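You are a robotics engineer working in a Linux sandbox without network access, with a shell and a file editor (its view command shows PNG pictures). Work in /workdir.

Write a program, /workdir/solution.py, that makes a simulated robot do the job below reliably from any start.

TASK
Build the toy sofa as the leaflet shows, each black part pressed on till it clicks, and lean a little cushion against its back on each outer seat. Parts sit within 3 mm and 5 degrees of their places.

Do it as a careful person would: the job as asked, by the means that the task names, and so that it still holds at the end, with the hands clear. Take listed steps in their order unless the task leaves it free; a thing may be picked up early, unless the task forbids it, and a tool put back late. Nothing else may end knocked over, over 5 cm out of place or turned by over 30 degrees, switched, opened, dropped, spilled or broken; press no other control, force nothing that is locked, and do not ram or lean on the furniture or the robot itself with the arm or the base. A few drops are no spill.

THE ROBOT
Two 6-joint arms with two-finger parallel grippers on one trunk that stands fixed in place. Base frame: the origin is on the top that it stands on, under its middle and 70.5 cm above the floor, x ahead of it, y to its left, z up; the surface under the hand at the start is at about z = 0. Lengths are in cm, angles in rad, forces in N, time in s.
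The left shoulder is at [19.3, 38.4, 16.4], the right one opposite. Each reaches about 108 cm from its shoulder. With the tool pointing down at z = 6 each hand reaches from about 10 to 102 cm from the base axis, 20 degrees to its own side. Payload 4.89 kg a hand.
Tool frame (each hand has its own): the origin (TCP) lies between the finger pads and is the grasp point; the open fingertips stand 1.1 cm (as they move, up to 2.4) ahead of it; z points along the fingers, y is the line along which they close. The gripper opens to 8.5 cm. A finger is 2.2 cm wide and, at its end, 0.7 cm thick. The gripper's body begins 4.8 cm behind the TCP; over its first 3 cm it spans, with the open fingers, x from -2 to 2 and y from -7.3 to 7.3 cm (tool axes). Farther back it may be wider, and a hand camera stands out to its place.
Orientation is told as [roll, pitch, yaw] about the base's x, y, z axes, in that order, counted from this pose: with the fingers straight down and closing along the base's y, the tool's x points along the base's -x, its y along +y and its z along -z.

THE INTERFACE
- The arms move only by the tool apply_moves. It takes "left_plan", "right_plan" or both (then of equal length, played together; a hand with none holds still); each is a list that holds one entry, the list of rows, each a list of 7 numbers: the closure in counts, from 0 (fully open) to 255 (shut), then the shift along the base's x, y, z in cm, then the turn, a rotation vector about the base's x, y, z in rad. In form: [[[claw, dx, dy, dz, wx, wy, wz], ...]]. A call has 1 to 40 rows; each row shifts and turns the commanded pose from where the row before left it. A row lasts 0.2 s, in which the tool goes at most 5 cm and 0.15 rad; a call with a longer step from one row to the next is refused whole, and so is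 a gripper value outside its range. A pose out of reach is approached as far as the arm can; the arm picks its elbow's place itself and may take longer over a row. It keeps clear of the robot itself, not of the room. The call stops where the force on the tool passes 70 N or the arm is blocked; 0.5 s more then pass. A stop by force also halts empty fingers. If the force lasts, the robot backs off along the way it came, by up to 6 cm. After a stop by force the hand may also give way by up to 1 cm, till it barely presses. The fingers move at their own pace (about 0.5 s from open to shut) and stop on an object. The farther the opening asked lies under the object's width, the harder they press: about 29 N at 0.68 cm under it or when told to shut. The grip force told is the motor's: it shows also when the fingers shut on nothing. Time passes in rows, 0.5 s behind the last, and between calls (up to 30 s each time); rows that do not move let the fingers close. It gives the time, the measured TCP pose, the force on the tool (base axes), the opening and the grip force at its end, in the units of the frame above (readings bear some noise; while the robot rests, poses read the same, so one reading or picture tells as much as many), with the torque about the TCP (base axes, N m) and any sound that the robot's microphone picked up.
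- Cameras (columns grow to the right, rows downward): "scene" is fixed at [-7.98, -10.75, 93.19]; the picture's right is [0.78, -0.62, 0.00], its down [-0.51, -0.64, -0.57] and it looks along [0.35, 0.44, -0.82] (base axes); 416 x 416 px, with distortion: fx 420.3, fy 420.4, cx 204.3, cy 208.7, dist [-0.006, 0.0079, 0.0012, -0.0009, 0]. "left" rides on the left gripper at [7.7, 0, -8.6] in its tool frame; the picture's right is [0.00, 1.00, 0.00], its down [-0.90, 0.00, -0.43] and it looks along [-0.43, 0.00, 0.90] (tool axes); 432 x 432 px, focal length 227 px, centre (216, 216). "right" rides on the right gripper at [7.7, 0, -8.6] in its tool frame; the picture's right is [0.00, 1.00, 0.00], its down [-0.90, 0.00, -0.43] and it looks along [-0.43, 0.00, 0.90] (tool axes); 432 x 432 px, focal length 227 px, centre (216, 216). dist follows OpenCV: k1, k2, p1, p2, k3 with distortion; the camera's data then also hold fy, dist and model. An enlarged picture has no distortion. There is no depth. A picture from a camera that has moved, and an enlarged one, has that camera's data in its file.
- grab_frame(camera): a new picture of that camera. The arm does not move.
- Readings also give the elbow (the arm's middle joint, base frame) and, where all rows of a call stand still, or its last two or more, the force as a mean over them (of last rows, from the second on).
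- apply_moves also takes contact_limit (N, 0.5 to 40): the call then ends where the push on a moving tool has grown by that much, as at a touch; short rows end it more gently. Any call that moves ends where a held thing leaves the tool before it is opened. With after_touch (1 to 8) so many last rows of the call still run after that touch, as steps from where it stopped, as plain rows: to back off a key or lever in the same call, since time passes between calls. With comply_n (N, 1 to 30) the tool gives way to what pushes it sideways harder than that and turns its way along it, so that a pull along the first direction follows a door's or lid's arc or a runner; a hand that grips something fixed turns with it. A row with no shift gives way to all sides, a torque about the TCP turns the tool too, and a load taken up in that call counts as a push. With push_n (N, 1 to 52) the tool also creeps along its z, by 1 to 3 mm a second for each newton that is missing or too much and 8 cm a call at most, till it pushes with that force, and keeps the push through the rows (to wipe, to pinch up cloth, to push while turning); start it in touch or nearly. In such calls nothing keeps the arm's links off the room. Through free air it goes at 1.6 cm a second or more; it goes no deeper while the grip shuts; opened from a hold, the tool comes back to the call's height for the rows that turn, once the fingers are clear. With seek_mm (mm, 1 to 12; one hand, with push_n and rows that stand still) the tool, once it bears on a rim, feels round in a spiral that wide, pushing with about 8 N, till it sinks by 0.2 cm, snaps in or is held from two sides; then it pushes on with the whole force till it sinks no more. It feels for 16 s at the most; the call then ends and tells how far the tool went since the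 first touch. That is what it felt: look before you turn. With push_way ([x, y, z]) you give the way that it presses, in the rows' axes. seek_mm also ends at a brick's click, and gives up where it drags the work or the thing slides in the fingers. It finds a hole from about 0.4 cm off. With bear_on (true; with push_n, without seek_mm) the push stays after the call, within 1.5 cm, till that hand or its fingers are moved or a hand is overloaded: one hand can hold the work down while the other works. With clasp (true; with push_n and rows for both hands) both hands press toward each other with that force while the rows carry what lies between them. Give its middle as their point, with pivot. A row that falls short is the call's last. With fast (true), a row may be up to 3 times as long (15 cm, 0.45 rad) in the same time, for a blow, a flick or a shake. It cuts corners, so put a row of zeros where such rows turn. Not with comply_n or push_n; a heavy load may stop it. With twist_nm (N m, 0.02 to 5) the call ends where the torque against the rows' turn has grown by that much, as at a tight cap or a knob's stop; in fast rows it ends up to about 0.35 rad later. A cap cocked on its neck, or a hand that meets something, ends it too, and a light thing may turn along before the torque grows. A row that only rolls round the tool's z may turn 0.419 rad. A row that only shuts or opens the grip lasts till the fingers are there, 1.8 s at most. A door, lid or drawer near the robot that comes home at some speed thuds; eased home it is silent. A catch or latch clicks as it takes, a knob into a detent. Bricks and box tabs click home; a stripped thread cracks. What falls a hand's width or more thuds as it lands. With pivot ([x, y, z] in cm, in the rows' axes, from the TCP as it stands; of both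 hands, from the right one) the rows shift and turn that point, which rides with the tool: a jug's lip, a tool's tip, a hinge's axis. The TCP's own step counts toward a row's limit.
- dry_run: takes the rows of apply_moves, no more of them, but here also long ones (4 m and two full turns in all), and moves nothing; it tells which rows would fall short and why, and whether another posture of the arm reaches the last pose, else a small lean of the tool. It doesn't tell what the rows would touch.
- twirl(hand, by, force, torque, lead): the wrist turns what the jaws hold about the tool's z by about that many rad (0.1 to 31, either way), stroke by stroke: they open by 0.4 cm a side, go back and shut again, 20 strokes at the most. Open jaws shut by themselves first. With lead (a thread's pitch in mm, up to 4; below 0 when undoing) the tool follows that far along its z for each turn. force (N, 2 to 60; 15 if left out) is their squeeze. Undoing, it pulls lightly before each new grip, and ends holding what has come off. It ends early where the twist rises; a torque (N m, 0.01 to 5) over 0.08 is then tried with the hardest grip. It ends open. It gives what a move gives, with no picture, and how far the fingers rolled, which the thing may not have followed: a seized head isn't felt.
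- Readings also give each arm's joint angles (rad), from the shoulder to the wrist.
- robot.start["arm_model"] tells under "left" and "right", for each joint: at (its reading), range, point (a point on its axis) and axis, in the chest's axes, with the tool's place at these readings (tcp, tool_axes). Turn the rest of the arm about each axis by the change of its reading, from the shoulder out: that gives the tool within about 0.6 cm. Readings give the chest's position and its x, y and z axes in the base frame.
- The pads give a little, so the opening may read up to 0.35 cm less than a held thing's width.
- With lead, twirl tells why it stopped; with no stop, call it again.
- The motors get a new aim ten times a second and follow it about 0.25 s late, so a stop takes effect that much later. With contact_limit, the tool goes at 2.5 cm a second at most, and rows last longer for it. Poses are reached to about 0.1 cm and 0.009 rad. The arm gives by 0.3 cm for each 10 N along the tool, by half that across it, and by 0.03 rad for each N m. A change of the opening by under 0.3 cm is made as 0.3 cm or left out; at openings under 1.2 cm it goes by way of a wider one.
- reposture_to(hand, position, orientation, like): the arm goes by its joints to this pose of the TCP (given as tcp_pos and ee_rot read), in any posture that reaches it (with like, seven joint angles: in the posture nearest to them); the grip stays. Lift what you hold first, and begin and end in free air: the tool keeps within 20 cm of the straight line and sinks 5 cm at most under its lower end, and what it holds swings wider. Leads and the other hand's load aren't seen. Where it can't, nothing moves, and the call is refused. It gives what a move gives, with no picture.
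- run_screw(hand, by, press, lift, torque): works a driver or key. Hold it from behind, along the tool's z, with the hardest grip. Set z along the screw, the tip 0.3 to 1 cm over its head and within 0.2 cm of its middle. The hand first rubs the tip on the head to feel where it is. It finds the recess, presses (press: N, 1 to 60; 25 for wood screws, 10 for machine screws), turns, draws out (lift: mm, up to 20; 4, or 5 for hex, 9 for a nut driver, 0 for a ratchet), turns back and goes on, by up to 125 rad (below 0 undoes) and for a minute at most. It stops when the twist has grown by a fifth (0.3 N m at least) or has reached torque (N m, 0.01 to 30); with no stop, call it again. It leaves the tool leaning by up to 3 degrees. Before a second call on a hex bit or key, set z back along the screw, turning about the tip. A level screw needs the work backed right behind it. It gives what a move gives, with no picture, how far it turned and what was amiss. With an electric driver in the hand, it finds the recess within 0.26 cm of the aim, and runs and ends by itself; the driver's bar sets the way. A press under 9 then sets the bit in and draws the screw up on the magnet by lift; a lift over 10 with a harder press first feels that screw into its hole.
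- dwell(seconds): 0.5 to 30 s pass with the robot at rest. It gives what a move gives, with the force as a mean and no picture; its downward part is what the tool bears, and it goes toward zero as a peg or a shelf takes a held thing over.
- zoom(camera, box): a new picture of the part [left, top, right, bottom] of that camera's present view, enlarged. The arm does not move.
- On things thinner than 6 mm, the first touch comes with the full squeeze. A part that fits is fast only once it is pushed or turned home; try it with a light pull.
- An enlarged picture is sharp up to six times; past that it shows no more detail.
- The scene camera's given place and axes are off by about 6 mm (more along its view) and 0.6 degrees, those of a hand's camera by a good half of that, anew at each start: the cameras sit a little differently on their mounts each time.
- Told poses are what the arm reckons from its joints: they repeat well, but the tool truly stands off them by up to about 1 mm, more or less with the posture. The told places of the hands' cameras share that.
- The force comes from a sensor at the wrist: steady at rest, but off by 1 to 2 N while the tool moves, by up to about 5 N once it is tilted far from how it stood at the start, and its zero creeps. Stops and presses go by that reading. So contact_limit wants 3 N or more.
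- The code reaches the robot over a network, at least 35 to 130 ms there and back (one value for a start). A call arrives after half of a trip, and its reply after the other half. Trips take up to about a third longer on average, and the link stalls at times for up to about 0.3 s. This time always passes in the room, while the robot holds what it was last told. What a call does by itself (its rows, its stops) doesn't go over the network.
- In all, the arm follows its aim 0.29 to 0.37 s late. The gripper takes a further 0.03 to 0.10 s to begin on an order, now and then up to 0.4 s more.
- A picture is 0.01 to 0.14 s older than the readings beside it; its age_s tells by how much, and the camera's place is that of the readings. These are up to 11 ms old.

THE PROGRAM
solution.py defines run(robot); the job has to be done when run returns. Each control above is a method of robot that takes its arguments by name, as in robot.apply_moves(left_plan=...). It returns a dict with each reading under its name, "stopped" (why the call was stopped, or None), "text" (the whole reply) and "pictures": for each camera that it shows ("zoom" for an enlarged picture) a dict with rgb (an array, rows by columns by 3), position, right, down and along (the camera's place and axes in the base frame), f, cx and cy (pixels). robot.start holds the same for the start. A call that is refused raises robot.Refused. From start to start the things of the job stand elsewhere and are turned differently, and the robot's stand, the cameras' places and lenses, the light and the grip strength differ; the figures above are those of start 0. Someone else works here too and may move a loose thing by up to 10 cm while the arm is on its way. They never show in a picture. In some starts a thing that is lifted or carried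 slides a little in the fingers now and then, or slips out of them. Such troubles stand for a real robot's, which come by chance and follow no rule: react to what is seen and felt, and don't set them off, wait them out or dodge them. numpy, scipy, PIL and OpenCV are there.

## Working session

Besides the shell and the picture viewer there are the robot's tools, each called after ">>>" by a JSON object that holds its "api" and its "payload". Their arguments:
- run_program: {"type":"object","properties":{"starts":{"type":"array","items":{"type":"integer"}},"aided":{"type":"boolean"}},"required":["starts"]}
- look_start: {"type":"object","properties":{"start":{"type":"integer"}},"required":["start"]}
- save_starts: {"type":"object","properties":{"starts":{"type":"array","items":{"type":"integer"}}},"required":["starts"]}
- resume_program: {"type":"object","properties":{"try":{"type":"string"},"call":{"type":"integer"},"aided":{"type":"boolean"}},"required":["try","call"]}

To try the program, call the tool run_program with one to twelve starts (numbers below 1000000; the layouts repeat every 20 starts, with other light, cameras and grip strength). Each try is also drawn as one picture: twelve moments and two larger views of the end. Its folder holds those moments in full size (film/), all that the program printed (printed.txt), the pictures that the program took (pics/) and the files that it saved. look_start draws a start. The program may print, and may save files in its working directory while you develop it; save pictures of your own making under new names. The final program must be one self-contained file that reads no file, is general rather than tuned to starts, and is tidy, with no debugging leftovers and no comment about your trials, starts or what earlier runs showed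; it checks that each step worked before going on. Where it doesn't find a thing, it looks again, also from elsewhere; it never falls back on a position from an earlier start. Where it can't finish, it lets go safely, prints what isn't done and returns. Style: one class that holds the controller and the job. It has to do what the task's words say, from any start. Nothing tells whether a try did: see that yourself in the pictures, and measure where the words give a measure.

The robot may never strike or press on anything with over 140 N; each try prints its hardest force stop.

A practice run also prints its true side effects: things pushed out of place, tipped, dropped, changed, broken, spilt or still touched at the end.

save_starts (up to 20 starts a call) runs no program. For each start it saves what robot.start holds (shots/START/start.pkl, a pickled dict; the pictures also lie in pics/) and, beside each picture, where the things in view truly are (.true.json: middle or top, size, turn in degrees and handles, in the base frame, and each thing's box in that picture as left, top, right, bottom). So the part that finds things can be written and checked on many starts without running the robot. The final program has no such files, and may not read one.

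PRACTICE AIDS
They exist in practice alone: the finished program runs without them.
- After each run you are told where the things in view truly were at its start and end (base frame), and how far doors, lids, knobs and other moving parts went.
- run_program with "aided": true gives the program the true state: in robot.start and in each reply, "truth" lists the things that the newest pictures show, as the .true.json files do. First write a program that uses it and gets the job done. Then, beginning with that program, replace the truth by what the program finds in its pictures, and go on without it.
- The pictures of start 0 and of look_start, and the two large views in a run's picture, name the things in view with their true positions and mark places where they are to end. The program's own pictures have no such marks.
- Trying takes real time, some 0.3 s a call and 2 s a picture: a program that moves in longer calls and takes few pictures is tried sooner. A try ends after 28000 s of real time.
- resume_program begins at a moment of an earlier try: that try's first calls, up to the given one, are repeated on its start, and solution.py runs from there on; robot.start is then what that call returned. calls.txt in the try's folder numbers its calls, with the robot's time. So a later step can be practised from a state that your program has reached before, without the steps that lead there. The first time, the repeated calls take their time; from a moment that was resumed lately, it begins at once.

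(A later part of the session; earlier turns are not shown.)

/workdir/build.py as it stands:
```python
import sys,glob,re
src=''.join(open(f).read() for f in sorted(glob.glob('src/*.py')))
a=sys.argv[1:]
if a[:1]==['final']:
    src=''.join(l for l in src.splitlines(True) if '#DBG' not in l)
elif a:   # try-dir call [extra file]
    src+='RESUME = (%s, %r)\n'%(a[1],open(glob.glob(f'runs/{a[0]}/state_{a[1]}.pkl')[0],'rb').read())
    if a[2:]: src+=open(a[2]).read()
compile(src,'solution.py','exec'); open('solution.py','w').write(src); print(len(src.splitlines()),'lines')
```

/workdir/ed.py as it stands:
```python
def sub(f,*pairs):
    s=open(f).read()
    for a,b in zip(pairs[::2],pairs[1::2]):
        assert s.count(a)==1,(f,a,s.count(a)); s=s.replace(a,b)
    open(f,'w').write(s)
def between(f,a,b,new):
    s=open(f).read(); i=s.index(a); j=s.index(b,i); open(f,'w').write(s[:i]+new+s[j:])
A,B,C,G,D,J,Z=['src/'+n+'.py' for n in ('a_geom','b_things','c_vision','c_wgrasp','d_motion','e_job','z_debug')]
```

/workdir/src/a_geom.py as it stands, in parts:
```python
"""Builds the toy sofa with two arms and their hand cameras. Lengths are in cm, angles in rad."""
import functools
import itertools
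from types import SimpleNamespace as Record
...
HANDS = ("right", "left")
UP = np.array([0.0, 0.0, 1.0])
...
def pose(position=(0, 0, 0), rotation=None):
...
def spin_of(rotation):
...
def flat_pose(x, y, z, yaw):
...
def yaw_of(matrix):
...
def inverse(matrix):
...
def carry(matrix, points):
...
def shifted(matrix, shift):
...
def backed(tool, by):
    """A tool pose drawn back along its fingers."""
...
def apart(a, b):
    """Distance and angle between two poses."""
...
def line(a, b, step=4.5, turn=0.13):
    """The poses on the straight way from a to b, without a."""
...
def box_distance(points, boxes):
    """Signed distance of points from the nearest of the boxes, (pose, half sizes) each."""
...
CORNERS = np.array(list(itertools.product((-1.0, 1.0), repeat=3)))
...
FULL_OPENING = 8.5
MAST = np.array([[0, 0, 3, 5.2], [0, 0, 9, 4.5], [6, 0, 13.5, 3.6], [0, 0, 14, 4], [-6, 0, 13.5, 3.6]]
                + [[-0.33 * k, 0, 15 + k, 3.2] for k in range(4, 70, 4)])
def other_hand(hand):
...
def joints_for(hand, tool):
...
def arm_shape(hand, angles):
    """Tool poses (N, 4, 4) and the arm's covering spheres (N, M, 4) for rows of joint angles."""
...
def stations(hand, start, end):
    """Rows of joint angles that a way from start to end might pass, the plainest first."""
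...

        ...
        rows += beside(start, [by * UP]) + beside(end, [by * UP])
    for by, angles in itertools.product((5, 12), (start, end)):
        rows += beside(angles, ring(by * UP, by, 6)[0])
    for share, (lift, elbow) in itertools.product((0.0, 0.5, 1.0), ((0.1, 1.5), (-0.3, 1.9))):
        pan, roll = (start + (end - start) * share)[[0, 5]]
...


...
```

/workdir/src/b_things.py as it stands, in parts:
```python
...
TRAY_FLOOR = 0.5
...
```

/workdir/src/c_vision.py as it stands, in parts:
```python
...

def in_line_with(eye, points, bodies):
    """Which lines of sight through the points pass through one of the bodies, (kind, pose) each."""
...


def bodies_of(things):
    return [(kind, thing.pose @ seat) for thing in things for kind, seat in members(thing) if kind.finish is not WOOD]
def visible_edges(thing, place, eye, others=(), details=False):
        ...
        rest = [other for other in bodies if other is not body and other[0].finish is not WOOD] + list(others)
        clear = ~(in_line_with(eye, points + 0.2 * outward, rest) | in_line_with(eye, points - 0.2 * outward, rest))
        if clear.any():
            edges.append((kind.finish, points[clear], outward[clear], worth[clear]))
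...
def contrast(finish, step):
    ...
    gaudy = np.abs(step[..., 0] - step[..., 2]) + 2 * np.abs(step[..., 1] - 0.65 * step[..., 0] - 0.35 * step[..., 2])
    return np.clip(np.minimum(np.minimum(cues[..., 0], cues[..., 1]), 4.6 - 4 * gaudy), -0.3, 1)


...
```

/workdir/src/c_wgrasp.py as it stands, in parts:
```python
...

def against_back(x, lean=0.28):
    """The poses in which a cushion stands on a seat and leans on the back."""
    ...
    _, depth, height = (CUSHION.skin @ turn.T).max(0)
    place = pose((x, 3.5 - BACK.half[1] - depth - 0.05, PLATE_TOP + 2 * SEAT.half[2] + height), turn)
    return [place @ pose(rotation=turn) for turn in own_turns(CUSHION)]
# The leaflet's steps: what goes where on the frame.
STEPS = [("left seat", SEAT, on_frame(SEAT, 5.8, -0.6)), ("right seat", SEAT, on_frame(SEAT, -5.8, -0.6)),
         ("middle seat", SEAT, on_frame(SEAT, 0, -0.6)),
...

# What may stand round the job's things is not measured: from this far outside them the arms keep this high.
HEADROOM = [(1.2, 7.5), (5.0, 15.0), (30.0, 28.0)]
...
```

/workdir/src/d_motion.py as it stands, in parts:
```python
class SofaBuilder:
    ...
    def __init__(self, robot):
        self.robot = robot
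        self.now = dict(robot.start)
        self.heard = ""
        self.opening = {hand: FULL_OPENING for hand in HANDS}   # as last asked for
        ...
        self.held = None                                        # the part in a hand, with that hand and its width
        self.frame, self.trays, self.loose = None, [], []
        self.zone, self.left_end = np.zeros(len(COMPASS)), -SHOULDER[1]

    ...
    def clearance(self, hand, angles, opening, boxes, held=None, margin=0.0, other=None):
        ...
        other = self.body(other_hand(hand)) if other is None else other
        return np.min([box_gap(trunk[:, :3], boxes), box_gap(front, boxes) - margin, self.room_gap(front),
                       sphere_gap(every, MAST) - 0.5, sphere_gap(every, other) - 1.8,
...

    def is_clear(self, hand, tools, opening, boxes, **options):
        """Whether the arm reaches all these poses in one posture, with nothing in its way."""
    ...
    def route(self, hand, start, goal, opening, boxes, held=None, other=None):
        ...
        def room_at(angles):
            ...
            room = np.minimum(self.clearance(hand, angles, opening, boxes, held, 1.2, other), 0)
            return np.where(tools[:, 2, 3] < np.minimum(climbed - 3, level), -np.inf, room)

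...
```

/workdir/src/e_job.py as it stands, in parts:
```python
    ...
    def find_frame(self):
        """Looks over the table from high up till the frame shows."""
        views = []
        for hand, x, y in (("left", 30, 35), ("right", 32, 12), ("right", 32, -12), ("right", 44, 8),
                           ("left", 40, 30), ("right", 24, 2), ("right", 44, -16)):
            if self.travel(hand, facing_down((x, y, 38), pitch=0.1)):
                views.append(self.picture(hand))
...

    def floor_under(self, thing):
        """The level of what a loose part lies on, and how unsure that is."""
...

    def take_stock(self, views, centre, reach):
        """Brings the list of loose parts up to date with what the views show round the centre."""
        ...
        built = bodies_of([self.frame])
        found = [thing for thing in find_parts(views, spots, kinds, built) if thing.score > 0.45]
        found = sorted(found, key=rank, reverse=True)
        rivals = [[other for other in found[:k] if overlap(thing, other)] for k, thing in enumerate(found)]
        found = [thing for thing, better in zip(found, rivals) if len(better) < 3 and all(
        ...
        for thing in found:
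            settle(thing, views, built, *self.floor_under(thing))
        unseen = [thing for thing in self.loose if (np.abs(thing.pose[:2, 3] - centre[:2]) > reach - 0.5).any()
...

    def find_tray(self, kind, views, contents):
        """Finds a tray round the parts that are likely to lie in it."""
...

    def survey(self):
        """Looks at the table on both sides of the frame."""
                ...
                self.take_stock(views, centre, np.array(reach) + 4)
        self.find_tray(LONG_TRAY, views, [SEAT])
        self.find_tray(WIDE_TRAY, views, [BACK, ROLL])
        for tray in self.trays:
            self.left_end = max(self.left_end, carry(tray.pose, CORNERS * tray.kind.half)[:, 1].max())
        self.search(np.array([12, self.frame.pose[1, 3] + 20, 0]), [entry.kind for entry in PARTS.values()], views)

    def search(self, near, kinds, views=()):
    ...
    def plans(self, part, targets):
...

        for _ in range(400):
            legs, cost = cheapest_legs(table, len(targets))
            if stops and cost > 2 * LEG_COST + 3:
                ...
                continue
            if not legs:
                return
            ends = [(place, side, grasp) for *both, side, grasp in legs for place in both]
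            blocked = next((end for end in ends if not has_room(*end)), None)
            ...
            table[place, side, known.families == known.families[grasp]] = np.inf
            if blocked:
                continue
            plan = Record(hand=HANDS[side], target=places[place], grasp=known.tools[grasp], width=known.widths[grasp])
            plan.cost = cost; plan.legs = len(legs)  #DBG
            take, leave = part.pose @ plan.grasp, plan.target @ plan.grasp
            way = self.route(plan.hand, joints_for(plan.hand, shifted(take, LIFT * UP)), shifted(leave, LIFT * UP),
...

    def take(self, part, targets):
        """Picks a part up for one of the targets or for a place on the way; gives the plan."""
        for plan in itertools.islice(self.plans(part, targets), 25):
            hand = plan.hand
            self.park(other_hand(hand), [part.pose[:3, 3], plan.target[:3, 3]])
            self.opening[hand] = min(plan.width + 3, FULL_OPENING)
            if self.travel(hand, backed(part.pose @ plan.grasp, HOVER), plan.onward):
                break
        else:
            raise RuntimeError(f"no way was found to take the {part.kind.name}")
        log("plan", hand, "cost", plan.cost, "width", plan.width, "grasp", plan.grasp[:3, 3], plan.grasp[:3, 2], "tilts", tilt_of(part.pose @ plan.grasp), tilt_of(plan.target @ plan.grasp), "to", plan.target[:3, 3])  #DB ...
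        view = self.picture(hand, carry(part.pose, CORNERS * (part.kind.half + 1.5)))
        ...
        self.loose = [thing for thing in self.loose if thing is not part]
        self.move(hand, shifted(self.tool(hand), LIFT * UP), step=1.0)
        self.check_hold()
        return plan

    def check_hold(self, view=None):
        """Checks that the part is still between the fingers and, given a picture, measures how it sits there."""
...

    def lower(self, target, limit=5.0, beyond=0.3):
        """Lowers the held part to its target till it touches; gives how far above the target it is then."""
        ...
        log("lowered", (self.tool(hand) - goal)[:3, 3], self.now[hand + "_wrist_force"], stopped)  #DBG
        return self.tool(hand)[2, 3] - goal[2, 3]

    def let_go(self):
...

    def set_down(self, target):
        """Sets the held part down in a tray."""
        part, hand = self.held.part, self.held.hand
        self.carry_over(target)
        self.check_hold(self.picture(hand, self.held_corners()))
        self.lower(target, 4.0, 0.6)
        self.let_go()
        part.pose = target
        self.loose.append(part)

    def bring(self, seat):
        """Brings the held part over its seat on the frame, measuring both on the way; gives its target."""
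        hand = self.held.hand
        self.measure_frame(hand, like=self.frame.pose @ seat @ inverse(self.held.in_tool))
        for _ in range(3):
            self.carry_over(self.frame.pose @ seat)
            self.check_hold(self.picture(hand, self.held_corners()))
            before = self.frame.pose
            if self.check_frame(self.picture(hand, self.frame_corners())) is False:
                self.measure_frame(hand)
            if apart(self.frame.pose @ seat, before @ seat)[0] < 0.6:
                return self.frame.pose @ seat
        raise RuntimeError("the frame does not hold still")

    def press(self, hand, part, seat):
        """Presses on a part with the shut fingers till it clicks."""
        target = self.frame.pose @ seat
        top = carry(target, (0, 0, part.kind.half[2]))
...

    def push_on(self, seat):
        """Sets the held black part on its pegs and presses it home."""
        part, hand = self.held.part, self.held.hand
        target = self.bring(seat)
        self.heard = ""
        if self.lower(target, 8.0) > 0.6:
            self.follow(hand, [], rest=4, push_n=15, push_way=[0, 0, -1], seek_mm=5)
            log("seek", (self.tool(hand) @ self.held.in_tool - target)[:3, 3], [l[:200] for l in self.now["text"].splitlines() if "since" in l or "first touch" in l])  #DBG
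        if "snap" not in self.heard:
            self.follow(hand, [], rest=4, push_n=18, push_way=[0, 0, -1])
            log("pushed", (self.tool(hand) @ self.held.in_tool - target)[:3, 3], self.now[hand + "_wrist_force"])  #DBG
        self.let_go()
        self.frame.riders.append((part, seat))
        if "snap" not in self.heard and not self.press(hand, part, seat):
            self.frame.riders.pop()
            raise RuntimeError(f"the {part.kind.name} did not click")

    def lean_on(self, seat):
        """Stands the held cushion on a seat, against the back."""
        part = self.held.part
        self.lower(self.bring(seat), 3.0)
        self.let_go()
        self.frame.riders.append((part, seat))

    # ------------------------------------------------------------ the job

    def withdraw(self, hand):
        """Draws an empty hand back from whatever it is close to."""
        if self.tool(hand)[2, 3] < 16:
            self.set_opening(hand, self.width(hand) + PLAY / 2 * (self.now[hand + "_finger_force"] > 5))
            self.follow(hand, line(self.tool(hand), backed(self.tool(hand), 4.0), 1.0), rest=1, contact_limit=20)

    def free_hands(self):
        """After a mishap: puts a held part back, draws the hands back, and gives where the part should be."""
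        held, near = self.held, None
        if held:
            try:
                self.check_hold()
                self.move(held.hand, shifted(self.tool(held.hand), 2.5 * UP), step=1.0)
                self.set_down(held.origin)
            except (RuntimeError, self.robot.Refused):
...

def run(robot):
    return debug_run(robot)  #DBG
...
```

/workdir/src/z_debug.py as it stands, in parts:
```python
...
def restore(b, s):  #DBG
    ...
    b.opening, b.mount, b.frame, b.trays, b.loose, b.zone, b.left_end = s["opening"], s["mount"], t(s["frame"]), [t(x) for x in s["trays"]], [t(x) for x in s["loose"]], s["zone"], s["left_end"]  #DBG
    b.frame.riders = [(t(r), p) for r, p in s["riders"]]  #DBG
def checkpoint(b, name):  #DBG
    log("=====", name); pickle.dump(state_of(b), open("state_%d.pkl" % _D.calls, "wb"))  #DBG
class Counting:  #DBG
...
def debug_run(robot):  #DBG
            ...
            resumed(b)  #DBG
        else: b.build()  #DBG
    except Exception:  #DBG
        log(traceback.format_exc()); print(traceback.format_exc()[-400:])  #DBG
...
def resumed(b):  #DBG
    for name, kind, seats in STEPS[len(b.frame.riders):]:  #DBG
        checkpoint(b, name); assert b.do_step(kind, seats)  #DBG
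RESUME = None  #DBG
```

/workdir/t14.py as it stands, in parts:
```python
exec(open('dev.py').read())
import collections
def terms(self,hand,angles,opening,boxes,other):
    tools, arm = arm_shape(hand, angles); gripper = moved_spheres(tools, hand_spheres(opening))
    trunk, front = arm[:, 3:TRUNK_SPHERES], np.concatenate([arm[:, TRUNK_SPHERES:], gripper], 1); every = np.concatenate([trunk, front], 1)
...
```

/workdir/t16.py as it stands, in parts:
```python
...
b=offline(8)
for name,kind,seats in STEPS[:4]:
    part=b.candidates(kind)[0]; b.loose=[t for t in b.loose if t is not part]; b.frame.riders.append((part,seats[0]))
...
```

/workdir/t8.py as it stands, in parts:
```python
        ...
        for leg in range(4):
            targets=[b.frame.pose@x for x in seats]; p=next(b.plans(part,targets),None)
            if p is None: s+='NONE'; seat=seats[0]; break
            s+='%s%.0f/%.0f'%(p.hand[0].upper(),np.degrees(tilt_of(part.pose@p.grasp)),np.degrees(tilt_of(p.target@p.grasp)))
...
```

```bash
cd /workdir && cat > t17.py <<'E'
exec(open('t16.py').read().split("R=b.route")[0])
start=np.array([ 1.38,-0.27,2.59,2.32,1.57,-2.1 ]); end=np.array([ 1.12,0.54,1.61,2.15,1.57,-0.97]); hand='left'; boxes=b.obstacles(part)
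pk=b.parking_places('right',[part.pose[:3,3],(22,-22,0)]); other=b.body('right',joints_for('right',pk[0])); print(pk[0][:3,3])
S=stations(hand,start,end)
for s in S[:36]:
    o=[]
    for a in (start,end):
        r=terms(b,hand,swing(hand,a,s),6.6,boxes,other); o.append({k:round(v.min(),1) for k,v in r.items() if v.min()<0})
    print(s,arm_shape(hand,s)[0][0][:3,3],o)
E
python3 t17.py
```

```text
[ 22.97 -25.03  55.4 ]
[ 1.25  0.14  2.1   2.23  1.57 -1.54] [ 7.96 -6.44 10.15] [{'mast': -5.3}, {'mast': -4.2}]
[ 1.38 -0.35  2.54  2.19  1.57 -2.1 ] [-1.99 12.58  9.46] [{'room': -0.9}, {'room': -0.9, 'mast': -4.6}]
[ 1.12  0.5   1.58  2.08  1.57 -0.97] [ 22.09 -22.04  10.2 ] [{'mast': -5.1}, {}]
[ 1.38 -0.43  2.46  2.03  1.57 -2.1 ] [-1.99 12.58 13.46] [{'room': -4.0}, {'room': -4.0, 'mast': -3.7}]
[ 1.12  0.46  1.53  1.99  1.57 -0.97] [ 22.09 -22.04  14.2 ] [{'mast': -4.9}, {}]
[ 1.38 -0.5   2.35  1.86  1.57 -2.1 ] [-1.99 12.58 18.46] [{'room': -6.4}, {'room': -6.4, 'mast': -2.3}]
[ 1.12  0.42  1.46  1.88  1.57 -0.97] [ 22.09 -22.04  19.2 ] [{'mast': -4.6}, {}]
[ 1.38 -0.54  2.17  1.63  1.57 -2.1 ] [-1.99 12.58 26.46] [{'room': -7.9}, {'room': -7.9, 'mast': -0.5}]
[ 1.12  0.38  1.31  1.69  1.57 -0.97] [ 22.09 -22.04  27.2 ] [{'mast': -5.2, 'other': -4.2}, {'other': -4.0}]
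[ 1.2  -0.43  2.52  2.09  1.57 -2.28] [ 3.01 12.58 11.46] [{'room': -2.9}, {'room': -2.9, 'mast': -3.9}]
[ 1.24 -0.6   2.59  1.99  1.57 -2.24] [ 0.51 16.91 11.46] [{'room': -9.1}, {'room': -9.1, 'mast': -3.3}]
[ 1.45 -0.53  2.56  2.03  1.57 -2.03] [-4.49 16.91 11.46] [{'room': -7.9}, {'room': -7.9, 'mast': -4.0}]
[ 1.56 -0.33  2.47  2.13  1.57 -1.92] [-6.99 12.58 11.46] [{'room': -0.7}, {'room': -0.7, 'mast': -6.2}]
[ 1.48 -0.23  2.4   2.17  1.57 -2.  ] [-4.49  8.25 11.46] [{'mast': -2.1}, {'mast': -5.3}]
[ 1.33 -0.27  2.42  2.16  1.57 -2.15] [ 0.51  8.25 11.46] [{'mast': -2.4}, {'mast': -4.2}]
[ 1.05  0.51  1.51  2.02  1.57 -1.04] [ 27.09 -22.04  12.2 ] [{'mast': -4.8}, {}]
[ 1.05  0.41  1.67  2.08  1.57 -1.04] [ 24.59 -17.71  12.2 ] [{'mast': -4.7}, {}]
[ 1.13  0.38  1.71  2.09  1.57 -0.96] [ 19.59 -17.71  12.2 ] [{'mast': -4.8}, {}]
[ 1.19  0.46  1.59  2.05  1.57 -0.9 ] [ 17.09 -22.04  12.2 ] [{'mast': -5.2}, {}]
[ 1.18  0.56  1.43  1.99  1.57 -0.91] [ 19.59 -26.37  12.2 ] [{'mast': -5.1}, {}]
[ 1.11  0.59  1.39  1.97  1.57 -0.98] [ 24.59 -26.37  12.2 ] [{'mast': -5.0}, {}]
[ 0.97 -0.52  2.37  1.84  1.57 -2.51] [10.01 12.58 18.46] [{'room': -3.7}, {'room': -3.7}]
[ 0.9  -0.99  2.49  1.5   1.57 -2.58] [ 4.01 22.98 18.46] [{'room': -13.8}, {'room': -13.8}]
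[ 1.6  -0.77  2.45  1.68  1.57 -1.88] [-7.99 22.98 18.46] [{'room': -16.5}, {'room': -16.5, 'mast': -4.8}]
[ 1.78 -0.33  2.26  1.94  1.57 -1.7 ] [-13.99  12.58  18.46] [{'room': -1.6}, {'room': -1.6, 'mast': -7.5, 'other': -0.9}]
[ 1.59 -0.14  2.12  1.99  1.57 -1.89] [-7.99  2.19 18.46] [{'mast': -6.0}, {'mast': -7.0, 'other': -0.4}]
[ 1.28 -0.2   2.18  1.97  1.57 -2.2 ] [ 4.01  2.19 18.46] [{'mast': -4.0}, {'mast': -1.3}]
[ 0.96  0.51  1.32  1.83  1.57 -1.13] [ 34.09 -22.04  19.2 ] [{'mast': -4.4}, {}]
[ 0.95  0.24  1.71  1.94  1.57 -1.14] [ 28.09 -11.65  19.2 ] [{'mast': -4.1}, {}]
[ 1.14  0.16  1.8   1.96  1.57 -0.95] [ 16.09 -11.65  19.2 ] [{'mast': -4.4}, {}]
[ 1.3   0.38  1.52  1.9   1.57 -0.79] [ 10.09 -22.04  19.2 ] [{'mast': -5.5, 'other': -1.4}, {'other': -1.4}]
[ 1.26  0.64  1.11  1.75  1.57 -0.83] [ 16.09 -32.44  19.2 ] [{'mast': -5.4, 'other': -1.7}, {}]
[ 1.11  0.71  1.    1.71  1.57 -0.98] [ 28.09 -32.44  19.2 ] [{'mast': -4.8}, {}]
[ 1.38  0.1   1.5   1.6   1.57 -2.1 ] [  2.97 -13.    33.34] [{'mast': -5.0}, {}]
[ 1.38 -0.3   1.9   1.6   1.57 -2.1 ] [-0.21  3.5  31.66] [{'mast': -4.6}, {'mast': -0.9}]
[ 1.25  0.1   1.5   1.6   1.57 -1.54] [ 10.13 -12.93  33.34] [{'mast': -4.7}, {}]
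```

```bash
cd /workdir && python3 - <<'E'
exec(open('ed.py').read())
sub(A,'''    for by, angles in itertools.product((5, 12), (start, end)):
        rows += beside(angles, ring(by * UP, by, 6)[0])
''','''    for (up, out), angles in itertools.product(((5, 5), (12, 12), (2, 10)), (start, end)):
        rows += beside(angles, ring(up * UP, out, 6)[0])
''')
between(D,'        return np.min([box_gap(trunk','    def is_clear','''        spare = np.min([self.room_gap(front), sphere_gap(every, MAST) - 0.5, sphere_gap(every, other) - 1.8,
                        sphere_gap(np.concatenate([arm[:, -2:], gripper], 1), arm[:, :WRIST_SPHERES]) - 1.3,
                        sphere_gap(arm[:, WRIST_SPHERES + 1:], arm[:, :TRUNK_SPHERES])], 0)
        return np.min([box_gap(trunk[:, :3], boxes), box_gap(front, boxes) - margin, spare + self.slack], 0)

''')
sub(D,'np.minimum(climbed - 3, level)','np.minimum(climbed - 3 - 10 * self.slack, level)',
'''        self.frame, self.trays, self.loose = None, [], []
''','''        self.slack = 0.0                                        # how much of the arms' margins is given up
        self.frame, self.trays, self.loose = None, [], []
''')
sub(J,'''        for _ in range(400):
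            legs''','''        routed = 0
        for _ in range(400):
            legs''',
'''            if not legs:
                return
''','''            if not legs or routed == 16:
                return
''',
'''            if blocked:
                continue
''','''            if blocked:
                continue
            table[0, side, known.families == known.families[grasp]] += 0.3
            routed += 1
''',
'''    def take(self, part, targets):
        """Picks a part up for one of the targets or for a place on the way; gives the plan."""
        for plan in itertools.islice(self.plans(part, targets), 25):
            hand = plan.hand
            self.park(other_hand(hand), [part.pose[:3, 3], plan.target[:3, 3]])
            self.opening[hand] = min(plan.width + 3, FULL_OPENING)
            if self.travel(hand, backed(part.pose @ plan.grasp, HOVER), plan.onward):
                break
        else:
            raise RuntimeError(f"no way was found to take the {part.kind.name}")
''','''    def approach(self, part, targets):
        """Brings a hand over a part, with narrower margins if there is no other way; gives the plan."""
        for self.slack in (0.0, 1.2):
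            for plan in self.plans(part, targets):
                self.park(other_hand(plan.hand), [part.pose[:3, 3], plan.target[:3, 3]])
                self.opening[plan.hand] = min(plan.width + 3, FULL_OPENING)
                if self.travel(plan.hand, backed(part.pose @ plan.grasp, HOVER), plan.onward):
                    return plan
        raise RuntimeError(f"no way was found to take the {part.kind.name}")

    def take(self, part, targets):
        """Picks a part up for one of the targets or for a place on the way; gives the plan."""
        plan = self.approach(part, targets)
        hand = plan.hand
''')
s=open('t8.py').read().replace('''p=next(b.plans(part,targets),None)
''','''b.slack=0; p=next(b.plans(part,targets),None)
            if p is None: b.slack=1.2; s+='SLACK'; p=next(b.plans(part,targets),None)
'''); open('t8.py','w').write(s)
E
export OMP_NUM_THREADS=1 OPENBLAS_NUM_THREADS=1; python3 t8.py 8
```

```text
8 39s lse:L0/0[19] rse:L0/0[19] mse:L0/0[20] lar:R0/0[30]R60/30[32] rar:SLACKR30/60[33] bba:R0/0[19] hhe:R0/0[18] lcu:L15/1[21] rcu:L30/14[19]
```

```bash
cd /workdir && python3 - <<'E'
exec(open('ed.py').read())
# vision: cream against black
between(C,'def in_line_with','def bodies_of','''def in_line_with(eye, points, bodies, behind=True):
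    """Which lines of sight pass through one of the bodies, (kind, pose) each, before the points or also behind them."""
    hit = np.zeros(len(points), bool)
    for kind, place in bodies:
        origin, rays = carry(inverse(place), eye), (points - eye) @ place[:3, :3] + 1e-9
        near, far = (-kind.half - origin) / rays, (kind.half - origin) / rays
        hit |= np.minimum(near, far).max(1) < np.maximum(near, far).min(1).clip(None, np.inf if behind else 0.99)
    return hit


''')
sub(C,'''        clear = ~(in_line_with(eye, points + 0.2 * outward, rest) | in_line_with(eye, points - 0.2 * outward, rest))
''','''        clear = ~np.any([in_line_with(eye, points + step * outward, rest, kind.finish is not CREAM)
                         for step in (-0.2, 0.2)], 0)
''',
'''    return np.clip(np.minimum(np.minimum(cues[..., 0], cues[..., 1]), 4.6 - 4 * gaudy), -0.3, 1)
''','''    likely = np.minimum(cues[..., 0], np.maximum(cues[..., 1], -0.8 - step[..., 1]))
    return np.clip(np.minimum(likely, 4.6 - 4 * gaudy), -0.3, 1)
''')
sub(G,'def against_back(x, lean=0.28):','def against_back(x, lean=0.25):','depth - 0.05,','depth - 0.15,')
between(J,'    def floor_under','    def take_stock','''    def floor_under(self, position):
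        """The level of what a loose part would lie on at this position, and how unsure that is."""
        def covers(place, half):
            return (np.abs(carry(inverse(place), position)) < half)[:2].all()

        if covers(self.frame.pose, FRAME.half):
            on_seat = any(kind is SEAT and covers(place, SEAT.half + 0.5) for kind, place in bodies_of([self.frame]))
            return FRAME.level + PLATE_TOP + (2 * SEAT.half[2] if on_seat else 0.6), 0.6
        if any(covers(tray.pose, tray.kind.half) for tray in self.trays):
            return TRAY_FLOOR, 0.03
        return (0.0, 0.03) if len(self.trays) == 2 else (TRAY_FLOOR, 0.1)

''')
sub(J,'''        found = [thing for thing in find_parts(views, spots, kinds, built) if thing.score > 0.45]
        found = sorted(found, key=rank, reverse=True)
''','''        found = find_parts(views, spots, kinds, built)
        on_sofa = box_distance(np.c_[spots, np.full(len(spots), FRAME.level)], [(self.frame.pose, FRAME.half)]) < 0
        if self.frame.disturbed:
            found += find_parts(views, spots[on_sofa], kinds, built, floor=3.5)
        found = sorted([thing for thing in found if thing.score > 0.45], key=rank, reverse=True)
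'''.replace("        if self.frame.disturbed:\n    ",""),
'*self.floor_under(thing))','*self.floor_under(thing.pose[:3, 3]))',
'''        self.find_tray(LONG_TRAY, views, [SEAT])
        self.find_tray(WIDE_TRAY, views, [BACK, ROLL])
        for tray in self.trays:
            self.left_end = max(self.left_end, carry(tray.pose, CORNERS * tray.kind.half)[:, 1].max())
        self.search(np.array([12, self.frame.pose[1, 3] + 20, 0]), [entry.kind for entry in PARTS.values()], views)
''','''        self.find_tray(LONG_TRAY, views, [SEAT, CUSHION], centres[0])
        self.find_tray(WIDE_TRAY, views, [BACK, ROLL], centres[1])
        self.search(np.array([12, self.frame.pose[1, 3] + 20, 0]), [entry.kind for entry in PARTS.values()], views)
''',
'''        views = []
        for offset, reach in ((-22, (20, 15)), (29, (22, 21))):
            centre = np.array([31 if offset < 0 else 22, self.frame.pose[1, 3] + offset, 1.0])
''','''        views, centres = [], np.array([[31, -22, 1], [22, 29, 1]]) + self.frame.pose[:3, 3] * (0, 1, 0)
        for centre, reach in zip(centres, ((20, 15), (22, 21))):
''')
between(J,'    def find_tray','    def survey','''    def find_tray(self, kind, views, contents, guess):
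        """Finds a tray round the parts that are likely to lie in it; looks again if the views do not show it."""
        places = [thing.pose[:3, 3] for part in contents for thing in self.candidates(part)[:self.wanted(part)]]
        places = [tray.pose[:3, 3] for tray in self.trays if tray.kind is kind] or places + [guess]
        centre, tray = np.median(places, 0), make_thing(kind, resting(kind, 2))
        for reach, slant in ((8, None), (13, (0, 0)), (13, (-0.3, 0))):
            if slant is not None:
                view = self.look_with_any(centre + CORNERS * (20, 17, 0), 38, slant)
                views = views + ([view] if view is not None else [])
            spots = grid(centre[:2] - reach, centre[:2] + reach, 0.3)
            found = sweep(tray, views, spots, np.arange(100) * np.pi / 100, self.others(None))
            log("tray", [(round(s, 2), p[:2, 3], np.degrees(yaw_of(p))) for s, p in found[:2]])  #DBG
            if found and found[0][0] > 0.25:
                tray.pose = found[0][1] @ flat_pose(0, 0, 0, np.pi * (found[0][1][0, 0] < 0))
                self.trays = [other for other in self.trays if other.kind is not kind] + [tray]
                self.left_end = max(self.left_end, carry(tray.pose, CORNERS * kind.half)[:, 1].max())
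                return

''')
between(J,'    def set_down','    def press','''    def set_down(self, target):
        """Sets the held part down in a tray or on the table."""
        part, hand = self.held.part, self.held.hand
        self.carry_over(target)
        self.measure_hold()
        if self.lower(target, 4.0, 0.8) > 0.7:
            raise RuntimeError(f"something lies where the {part.kind.name} was to be set down")
        self.let_go()
        part.pose = target
        self.loose.append(part)

    def bring(self, seat):
        """Brings the held part over its seat on the frame, measuring both on the way; gives its target."""
        hand = self.held.hand
        self.measure_frame(hand, like=self.frame.pose @ seat @ inverse(self.held.in_tool))
        self.measure_hold()
        for _ in range(3):
            self.carry_over(self.frame.pose @ seat)
            self.measure_hold()
            before = self.frame.pose
            if self.check_frame(self.picture(hand, self.frame_corners())) is False:
                self.measure_frame(hand)
            elif apart(self.frame.pose @ seat, before @ seat)[0] < 0.6:
                return self.frame.pose @ seat
        raise RuntimeError("the frame does not hold still")

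''')
between(J,'    def check_hold','    def lower','''    def check_hold(self):
        if self.width(self.held.hand) < self.held.width - 0.6:
            raise RuntimeError(f"the {self.held.part.kind.name} slipped out of the fingers")

    def measure_hold(self):
        """Measures in a picture how the part sits between the fingers, since it may have slid."""
        held = self.held
        tool, others = self.tool(held.hand), self.others(held.part)
        view = self.picture(held.hand, carry(held.part.pose, CORNERS * (held.part.kind.half + 1)))
        self.check_hold()
        trials = [fit(held.part, [view], (loose, 0.08, loose, 0.02, loose / 3, 0.02), others, reach, tool[:3, :3])
                  for loose, reach in ((0.15, 0.35), (0.8, 1.0))]
        result = trials[1] if trials[1].share > trials[0].share + 0.05 else trials[0]
        change = inverse(tool) @ result.pose @ inverse(held.in_tool)  #DBG
        log("in hand", result.count, [round(t.share, 2) for t in trials], (inverse(tool) @ result.pose - held.in_tool)[:3, 3], np.degrees(spin_of(change[:3, :3])), result.doubt[[0, 2, 4]], self.width(held.hand))  #DBG
        if result.share > 0.5:
            held.in_tool = inverse(tool) @ result.pose

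    def height_over(self, target):
        return (self.tool(self.held.hand) @ self.held.in_tool - target)[2, 3]

    def lift(self):
        self.move(self.held.hand, shifted(self.tool(self.held.hand), LIFT * UP), step=1.0)
        self.check_hold()

''')
sub(J,'''        self.move(hand, shifted(self.tool(hand), LIFT * UP), step=1.0)
        self.check_hold()
        return plan''','''        self.lift()
        return plan''',
'''        return self.tool(hand)[2, 3] - goal[2, 3]
''','''        return self.height_over(target)
''')
between(J,'    def push_on','def run(robot)','''    def push_on(self, seat):
        """Sets the held black part on its pegs and presses it home."""
        part, hand = self.held.part, self.held.hand
        for _ in range(3):
            target = self.bring(seat)
            self.heard = ""
            if 0.6 < self.lower(target, 8.0) < 2.0:
                self.follow(hand, [], rest=4, push_n=15, push_way=[0, 0, -1], seek_mm=5)
                log("seek", (self.tool(hand) @ self.held.in_tool - target)[:3, 3], [l[:200] for l in self.now["text"].splitlines() if "since" in l or "first touch" in l])  #DBG
            if "snap" not in self.heard and self.height_over(target) < 0.7:
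                self.follow(hand, [], rest=4, push_n=18, push_way=[0, 0, -1])
                log("pushed", (self.tool(hand) @ self.held.in_tool - target)[:3, 3], self.now[hand + "_wrist_force"])  #DBG
            if "snap" in self.heard or -1.0 < self.height_over(target) < 0.7:
                break
            self.lift()
        else:
            raise RuntimeError(f"the {part.kind.name} does not go onto its pegs")
        self.let_go()
        self.frame.riders.append((part, seat))
        clicked = False
        try:
            clicked = "snap" in self.heard or self.press(hand, part, seat)
        finally:
            if not clicked:
                self.loose.append(self.frame.riders.pop()[0])
        if not clicked:
            raise RuntimeError(f"the {part.kind.name} did not click")

    def lean_on(self, seat):
        """Stands the held cushion on a seat, against the back."""
        part, hand = self.held.part, self.held.hand
        for _ in range(3):
            if self.lower(self.bring(seat), 3.0) < 0.6:
                self.let_go()
                self.frame.riders.append((part, seat))
                return self.check_cushions(hand)
            self.lift()
        raise RuntimeError("the cushion does not come down onto its seat")

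    def check_cushions(self, hand):
        """Looks whether the cushions lean in their places; one that does not counts as loose again."""
        self.measure_frame(hand)
        view = self.look(hand, self.frame_corners(), 24, -0.5 * self.frame.pose[:2, 1])
        view = self.picture(hand, self.frame_corners()) if view is None else view
        for rider, seat in [entry for entry in self.frame.riders if entry[0].kind is CUSHION]:
            rider.pose = self.frame.pose @ seat
            others = [body for body in bodies_of([self.frame]) if body[0] is not CUSHION]
            result = fit(rider, [view], (0.4, 0.3, 0.1, 0.1, 0.1, 0.1), others, reach=0.7)
            shift, turn = apart(result.pose, rider.pose)
            log("cushion", result.count, result.share, (inverse(self.frame.pose) @ result.pose)[:3, 3], "lean", np.degrees(levelled(result.pose)[1]), shift, np.degrees(turn))  #DBG
            if result.share < 0.55 or shift > 0.5 or turn > 0.2:
                self.frame.riders = [entry for entry in self.frame.riders if entry[0] is not rider]
                self.loose.append(rider)

    # ------------------------------------------------------------ the job

    def withdraw(self, hand):
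        """Draws an empty hand back from whatever it is close to."""
        if self.now[hand + "_finger_force"] > 5 and self.width(hand) > 0.5:
            self.set_opening(hand, self.width(hand) + PLAY)
        if self.tool(hand)[2, 3] < 14:
            self.follow(hand, line(self.tool(hand), backed(self.tool(hand), 4.0), 1.0), rest=1, contact_limit=20)

    def free_hands(self):
        """After a mishap: puts a held part back and draws the hands back; gives where that part should be."""
        held = self.held
        if held:
            try:
                self.check_hold()
                self.lift()
                self.set_down(held.origin)
            except self.mishaps:
                tool = self.tool(held.hand)
                if self.held and self.width(held.hand) > held.width - 0.6:
                    self.follow(held.hand, line(tool, shifted(tool, -tool[2, 3] * UP), 0.5), contact_limit=4)
                held.part.pose, self.held = self.tool(held.hand) @ held.in_tool, None
        for hand in HANDS:
            self.withdraw(hand)
        return held.part.pose[:3, 3] if held else None

    def get_bearings(self):
        """Finds the frame, the trays and the loose parts, and measures the cameras' mounts on the way."""
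        if self.frame and self.frame.riders:
            self.measure_frame(HANDS[int(self.frame.pose[1, 3] > 15)])
        else:
            self.find_frame()
        for hand in HANDS:
            if not self.mount[hand].any():
                self.calibrate(hand)
        self.survey()

    def open_steps(self):
        taken = [seat for _, seat in self.frame.riders] if self.frame else []
        return [step for step in STEPS if not any(seat is other for seat in step.seats for other in taken)]

    def do_step(self, step, near):
        """Takes a part to its seat, or to a tray if it has to be turned first; gives where it is then if still loose."""
        self.slack = 0.0
        part = self.inspect(step.kind, near)
        targets = [self.frame.pose @ seat for seat in step.seats]
        plan = self.take(part, targets)
        for seat, target in zip(step.seats, targets):
            if target is plan.target:
                return (self.lean_on if step.kind is CUSHION else self.push_on)(seat)
        self.set_down(plan.target)
        return plan.target[:3, 3]

    def work(self):
        """Goes through the steps in their order; after mishaps it takes its bearings anew."""
        near, lost, tries = None, True, collections.Counter()
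        near, lost = resumed_at(self)  #DBG
        while self.open_steps():
            step = self.open_steps()[0]
            tries[step.name] += 1
            if tries[step.name] > 10:
                return
            try:
                if lost:
                    self.get_bearings()
                    lost = False
                checkpoint(self, step.name, near)  #DBG
                near = self.do_step(step, near)
            except self.mishaps as mishap:
                print(f"Trying the {step.name} anew: {mishap}.")
                log("MISHAP", str(mishap)[:200], "" if type(mishap) is RuntimeError else traceback.format_exc())  #DBG
                if _D.strict: raise  #DBG
                near = self.free_hands()
                lost = lost or tries[step.name] % 3 == 0

    def build(self):
        try:
            for hand in HANDS:
                tool = self.tool(hand)
                if RESUME: break  #DBG
                self.follow(hand, line(tool, shifted(tool, (-3, 0, max(38 - tool[2, 3], 0)))), rest=1)
            self.work()
        finally:
            undone = ", ".join(step.name for step in self.open_steps())
            print(f"Not done: {undone}." if undone else "The sofa is built.")
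            log("RESULT", undone or "built")  #DBG
            self.free_hands()
            for hand in HANDS if self.frame else ():
                self.park(hand, self.frame_corners())


''')
between(G,'STEPS = [','# What may stand','''STEPS = [Record(name=name, kind=kind, seats=seats) for name, kind, seats in (
    ("left seat", SEAT, on_frame(SEAT, 5.8, -0.6)), ("right seat", SEAT, on_frame(SEAT, -5.8, -0.6)),
    ("middle seat", SEAT, on_frame(SEAT, 0, -0.6)),
    ("left arm", ARM, on_frame(ARM, 9.95, -1.1)), ("right arm", ARM, on_frame(ARM, -9.95, -1.1)),
    ("back", BACK, on_frame(BACK, 0, 3.5)), ("head roll", ROLL, on_frame(ROLL, 0, 3.5, 2 * BACK.half[2])),
    ("left cushion", CUSHION, against_back(5.8)), ("right cushion", CUSHION, against_back(-5.8)))]

''')
sub(A,'import functools\n','import collections\nimport functools\n')
sub(D,'''        self.now = dict(robot.start)
''','''        self.mishaps = (RuntimeError, ValueError, robot.Refused)
        self.now = dict(robot.start)
''')
sub(Z,'''    b.frame.riders = [(t(r), p) for r, p in s["riders"]]  #DBG
def checkpoint(b, name):  #DBG
    log("=====", name); pickle.dump(state_of(b), open("state_%d.pkl" % _D.calls, "wb"))  #DBG''',
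'''    same = lambda r, p: min((q for st in STEPS if st.kind.name == r[0] for q in st.seats), key=lambda q: np.abs(q - p).sum())  #DBG
    b.frame.riders = [(t(r), same(r, p)) for r, p in s["riders"]]  #DBG
def resumed_at(b):  #DBG
    return (pickle.loads(RESUME[1]).get("near"), False) if RESUME else (None, True)  #DBG
def checkpoint(b, name, near=None):  #DBG
    log("=====", name); pickle.dump(dict(state_of(b), near=near), open("state_%d.pkl" % _D.calls, "wb"))  #DBG''',
'''    for name, kind, seats in STEPS[len(b.frame.riders):]:  #DBG
        checkpoint(b, name); assert b.do_step(kind, seats)  #DBG
''','''    b.build()  #DBG
''')
for f in ('t8.py','t14.py','t16.py'):
    s=open(f).read().replace('in STEPS','in STEPS_').replace('=STEPS[','=STEPS_['); open(f,'w').write(s)
open('dev.py','a').write("STEPS_=[(s.name,s.kind,s.seats) for s in STEPS]\n")
E
python3 build.py && grep -n "held_corners\|check_hold(" src/*.py; sed -n '/def take_stock/,/def find_tray/p' src/e_job.py; cat x2.py
```

```text
1691 lines
src/e_job.py:341:    def check_hold(self):
src/e_job.py:350:        self.check_hold()
src/e_job.py:364:        self.check_hold()
src/e_job.py:371:        self.check_hold()
src/e_job.py:387:        self.check_hold()
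src/e_job.py:508:                self.check_hold()
    def take_stock(self, views, centre, reach):
        """Brings the list of loose parts up to date with what the views show round the centre."""
        spots = grid(centre[:2] - reach, centre[:2] + reach, 0.3)
        spots = spots[shown(views, np.c_[spots, np.full(len(spots), 2.0)])]
        kinds = [entry.kind for entry in PARTS.values() if self.wanted(entry.kind)]
        built = bodies_of([self.frame])
        found = find_parts(views, spots, kinds, built)
        on_sofa = box_distance(np.c_[spots, np.full(len(spots), FRAME.level)], [(self.frame.pose, FRAME.half)]) < 0
        found += find_parts(views, spots[on_sofa], kinds, built, floor=3.5)
        found = sorted([thing for thing in found if thing.score > 0.45], key=rank, reverse=True)
        rivals = [[other for other in found[:k] if overlap(thing, other)] for k, thing in enumerate(found)]
        found = [thing for thing, better in zip(found, rivals) if len(better) < 3 and all(
            rank(other) < rank(thing) + 0.2 for other in better)]
        for thing in found:
            settle(thing, views, built, *self.floor_under(thing.pose[:3, 3]))
        unseen = [thing for thing in self.loose if (np.abs(thing.pose[:2, 3] - centre[:2]) > reach - 0.5).any()
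                  or shown(views, carry(thing.pose, CORNERS * thing.kind.half)).mean() < 0.8]
        self.loose, fixed = [], [make_thing(kind, place) for kind, place in built]
        for thing in sorted([thing for thing in found if thing.score > 0.58] + unseen, key=rank, reverse=True):
            if not any(overlap(thing, other) for other in self.loose + fixed):
                self.loose.append(thing)
        log("stock", centre[:2], *["%s%d(%.1f,%.1f,%.1f)%.2f" % (t.kind.name[:2], np.abs(t.pose[2, :3]).argmax(), *t.pose[:3, 3], t.score) for t in self.loose])  #DBG

    def find_tray(self, kind, views, contents, guess):
_D.strict=True
```

```bash
cd /workdir && python3 - <<'E'
exec(open('ed.py').read())
sub(J,'''                tray.pose = found[0][1] @ flat_pose(0, 0, 0, np.pi * (found[0][1][0, 0] < 0))
''','''                place = found[0][1]
                rails = sum((inverse(place) @ thing.pose)[0, 3] for thing in self.candidates(CUSHION)[:2]) + place[0, 0]
                tray.pose = place @ flat_pose(0, 0, 0, np.pi * (rails < 0))
''')
E
python3 build.py
```

```text
1693 lines
```

>>> {"api": "run_program", "payload": {"starts": [0,1,2,3]}}

```text
start 0: the program ran to its end; ended at 727 s after 434 calls; force stops 0; side effects: none; picture: runs/014_start0/film.png
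truly, at the start (base frame, cm): toy sofa frame middle [30.6, 30.7, 1.8], turned -156.0 degrees; toy cushion middle [47.5, 16.5, 2.8], turned -90.0 degrees; toy cushion middle [47.5, 9.1, 2.8], turned -90.0 degrees; toy sofa seat middle [23.4, 11.4, 1.5], turned -86.0 degrees; toy sofa seat middle [32.1, 14.2, 1.5], turned -89.0 degrees; toy sofa seat middle [40.8, 11.4, 1.5], turned -92.0 degrees; toy sofa arm middle [6.5, 75.3, 1.1], turned -174.0 degrees; toy sofa arm middle [22.6, 44.7, 1.1], turned -132.0 degrees; toy sofa back middle [33.0, 62.5, 4.2], turned -90.0 degrees; toy head roll middle [23.7, 57.6, 1.7], turned 127.0 degrees; teal fish ball middle [47.8, 68.4, 5.2], turned -90.0 degrees; tray of sofa arms middle [28.0, 62.5, 0.7], turned -90.0 degrees; yellow stacking ring middle [50.0, -2.5, 6.1], turned -90.0 degrees; pink and blue spiky ball middle [53.6, 76.9, 5.9], turned 13.0 degrees; orange stacking ring middle [50.0, -2.5, 4.3], turned -90.0 degrees; green stacking ring middle [36.5, -1.5, 0.9], turned -90.0 degrees
truly, at the end (base frame, cm): toy sofa frame middle [31.6, 31.0, 1.8], turned -156.0 degrees; toy cushion middle [27.0, 27.3, 6.7], turned 25.0 degrees; toy cushion middle [37.4, 32.1, 6.7], turned -156.0 degrees; toy sofa seat middle [36.6, 33.9, 3.4], turned -156.0 degrees; toy sofa seat middle [26.1, 29.1, 3.4], turned -66.0 degrees; toy sofa seat middle [31.3, 31.5, 3.4], turned -65.0 degrees; toy sofa arm middle [22.1, 27.8, 4.7], turned 24.0 degrees; toy sofa arm middle [40.2, 36.1, 4.7], turned -156.0 degrees; toy sofa back middle [33.0, 27.8, 6.1], turned -156.0 degrees; toy head roll middle [33.0, 27.8, 10.2], turned 25.0 degrees
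truly, parts that move: shape sorter lid turns from 0 (shut) to 115 (open) degrees: -0 at the start, -0 to -0 on the way, -0 at the end; left birch drawer slides from 0 (shut) to 304 (open) mm: 0 at the start, 0 to 0 on the way, 0 at the end; top grey drawer slides from 0 (shut) to 296 (open) mm: 0 at the start, 0 to 0 on the way, 0 at the end; middle grey drawer slides from 0 (shut) to 296 (open) mm: 0 at the start, 0 to 0 on the way, 0 at the end
Trying the left arm anew: the fingers did not close on the arm as planned.
Trying the right arm anew: the arm does not go onto its pegs.
The sofa is built.

start 1: the program ran to its end; ended at 533 s after 311 calls; force stops 0; side effects: none; picture: runs/014_start1/film.png
truly, at the start (base frame, cm): toy sofa frame middle [24.3, -1.2, 1.8], turned -135.0 degrees; toy cushion middle [42.5, -18.5, 2.8], turned -90.0 degrees; toy cushion middle [42.5, -25.9, 2.8], turned -90.0 degrees; toy sofa seat middle [18.4, -23.6, 1.5], turned -86.0 degrees; toy sofa seat middle [27.1, -20.8, 1.5], turned -89.0 degrees; toy sofa seat middle [35.8, -23.6, 1.5], turned -92.0 degrees; toy sofa arm middle [23.0, 34.8, 1.6], turned 85.0 degrees; toy sofa arm middle [20.8, 20.3, 2.8], turned -99.0 degrees; toy sofa back middle [29.3, 28.9, 4.2], turned -89.0 degrees; toy head roll middle [20.4, 26.0, 1.7], turned 43.0 degrees; toy sofa leaflet middle [59.0, -8.7, 13.3], turned -91.0 degrees; green and orange spiky ball middle [52.9, 31.9, 5.9], turned 11.0 degrees; grey plush raccoon middle [66.9, 27.6, 9.0]; teal fish ball middle [42.8, 33.4, 5.2], turned -90.0 degrees; pink and blue spiky ball middle [48.5, 41.9, 5.9], turned 13.0 degrees; red plush dog middle [66.7, 45.6, 10.3]
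truly, at the end (base frame, cm): toy sofa frame middle [24.2, -1.0, 1.8], turned -135.0 degrees; toy cushion middle [21.2, -6.0, 6.7], turned 45.0 degrees; toy cushion middle [29.3, 2.0, 6.7], turned -135.0 degrees; toy sofa seat middle [23.8, -0.6, 3.4], turned 135.0 degrees; toy sofa seat middle [19.7, -4.6, 3.4], turned 135.0 degrees; toy sofa seat middle [28.0, 3.5, 3.4], turned -135.0 degrees; toy sofa arm middle [16.4, -7.2, 4.7], turned 45.0 degrees; toy sofa arm middle [30.6, 6.8, 4.7], turned -135.0 degrees; toy sofa back middle [26.7, -3.5, 6.1], turned -136.0 degrees; toy head roll middle [26.7, -3.5, 10.2], turned -135.0 degrees
The sofa is built.

start 2: the program ran to its end; ended at 887 s after 487 calls; force stops 0; side effects: none; picture: runs/014_start2/film.png
truly, at the start (base frame, cm): toy sofa frame middle [29.5, 2.4, 1.8], turned 168.0 degrees; toy cushion middle [42.5, -18.5, 2.8], turned -90.0 degrees; toy cushion middle [42.5, -25.9, 2.8], turned -90.0 degrees; toy sofa seat middle [19.1, -21.0, 1.5], turned 29.0 degrees; toy sofa seat middle [27.9, -18.5, 1.5], turned -176.0 degrees; toy sofa seat middle [35.8, -23.6, 1.5], turned -92.0 degrees; toy sofa arm middle [20.7, 40.5, 1.6], turned -112.0 degrees; toy sofa arm middle [20.0, 20.9, 1.6], turned -99.0 degrees; toy sofa back middle [28.4, 29.1, 4.2], turned -98.0 degrees; toy head roll middle [22.9, 28.2, 1.7], turned -39.0 degrees; toy sofa leaflet middle [59.2, -6.7, 13.3], turned -91.0 degrees; green and orange spiky ball middle [52.9, 31.9, 5.9], turned 11.0 degrees; teal fish ball middle [42.8, 33.4, 5.2], turned -90.0 degrees; grey plush raccoon middle [66.9, 27.6, 9.0]; pink and blue spiky ball middle [48.5, 41.9, 5.9], turned 13.0 degrees; yellow stacking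 ring middle [45.0, -37.5, 6.1], turned -90.0 degrees
truly, at the end (base frame, cm): toy sofa frame middle [27.9, 3.1, 1.8], turned 167.0 degrees; toy cushion middle [21.9, 3.1, 6.7], turned -13.0 degrees; toy cushion middle [33.2, 0.4, 6.7], turned 167.0 degrees; toy sofa seat middle [33.7, 2.4, 3.4], turned -13.0 degrees; toy sofa seat middle [28.0, 3.7, 3.4], turned -103.0 degrees; toy sofa seat middle [22.4, 5.0, 3.4], turned -13.0 degrees; toy sofa arm middle [18.4, 6.4, 4.7], turned -13.0 degrees; toy sofa arm middle [37.8, 2.0, 4.7], turned 167.0 degrees; toy sofa back middle [27.1, -0.3, 6.1], turned 167.0 degrees; toy head roll middle [27.1, -0.3, 10.2], turned -13.0 degrees
truly, parts that move: top grey drawer slides from 0 (shut) to 296 (open) mm: 0 at the start, 0 to 0 on the way, 0 at the end; left birch drawer slides from 0 (shut) to 304 (open) mm: 0 at the start, 0 to 0 on the way, 0 at the end
Trying the left seat anew: the right hand was stopped on its way: stopped in row 4 (right hand): the held thing left the tool; the commanded pose is now the measured one.
Trying the middle seat anew: the seat does not go onto its pegs.
Trying the left arm anew: the fingers did not close on the arm as planned.
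Trying the right arm anew: the right hand was stopped on its way: stopped in row 9 (right hand): the held thing left the tool; the commanded pose is now the measured one.
The sofa is built.

start 3: the program ran to its end; ended at 624 s after 365 calls; force stops 0; side effects: none; picture: runs/014_start3/film.png
truly, at the start (base frame, cm): toy sofa frame middle [30.8, -0.3, 1.8], turned -90.0 degrees; toy cushion middle [43.4, -18.0, 2.8], turned -91.0 degrees; toy cushion middle [43.3, -25.4, 2.8], turned -91.0 degrees; toy sofa seat middle [20.6, -24.9, 1.5], turned 91.0 degrees; toy sofa seat middle [27.9, -20.1, 1.5], turned -90.0 degrees; toy sofa seat middle [37.3, -24.9, 1.5], turned -80.0 degrees; toy sofa back middle [29.1, 31.0, 4.2], turned -93.0 degrees; toy head roll middle [21.4, 26.6, 1.7], turned 178.0 degrees; grey plush raccoon middle [66.9, 27.6, 9.0]; green and orange spiky ball middle [52.9, 31.9, 5.9], turned 11.0 degrees; teal fish ball middle [42.8, 33.4, 5.2], turned -90.0 degrees; clear scalloped dish middle [48.1, 35.8, 1.5], turned -90.0 degrees; pink and blue spiky ball middle [48.5, 41.9, 5.9], turned 13.0 degrees; yellow stacking ring middle [45.0, -37.5, 6.1], turned -90.0 degrees; toy sofa leaflet middle [61.5, -6.2, 13.3], turned -88.0 degrees; orange stacking ring middle [45.0, -37.5, 4.3], turned -90.0 degrees
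truly, at the end (base frame, cm): toy sofa frame middle [30.7, -0.2, 1.8], turned -90.0 degrees; toy cushion middle [32.2, -6.0, 6.7], turned 90.0 degrees; toy cushion middle [32.1, 5.5, 6.7], turned -90.0 degrees; toy sofa seat middle [30.1, -0.2, 3.4], turned 91.0 degrees; toy sofa seat middle [30.1, -6.0, 3.4], turned -179.0 degrees; toy sofa seat middle [30.0, 5.6, 3.4], turned 0.0 degrees; toy sofa arm middle [29.5, 9.7, 4.7], turned 90.0 degrees; toy sofa arm middle [29.7, -10.2, 4.7], turned -89.0 degrees; toy sofa back middle [34.2, -0.2, 6.1], turned 90.0 degrees; toy head roll middle [34.2, -0.2, 10.2], turned 90.0 degrees
Trying the middle seat anew: the seat is no longer where it was.
The sofa is built.
```

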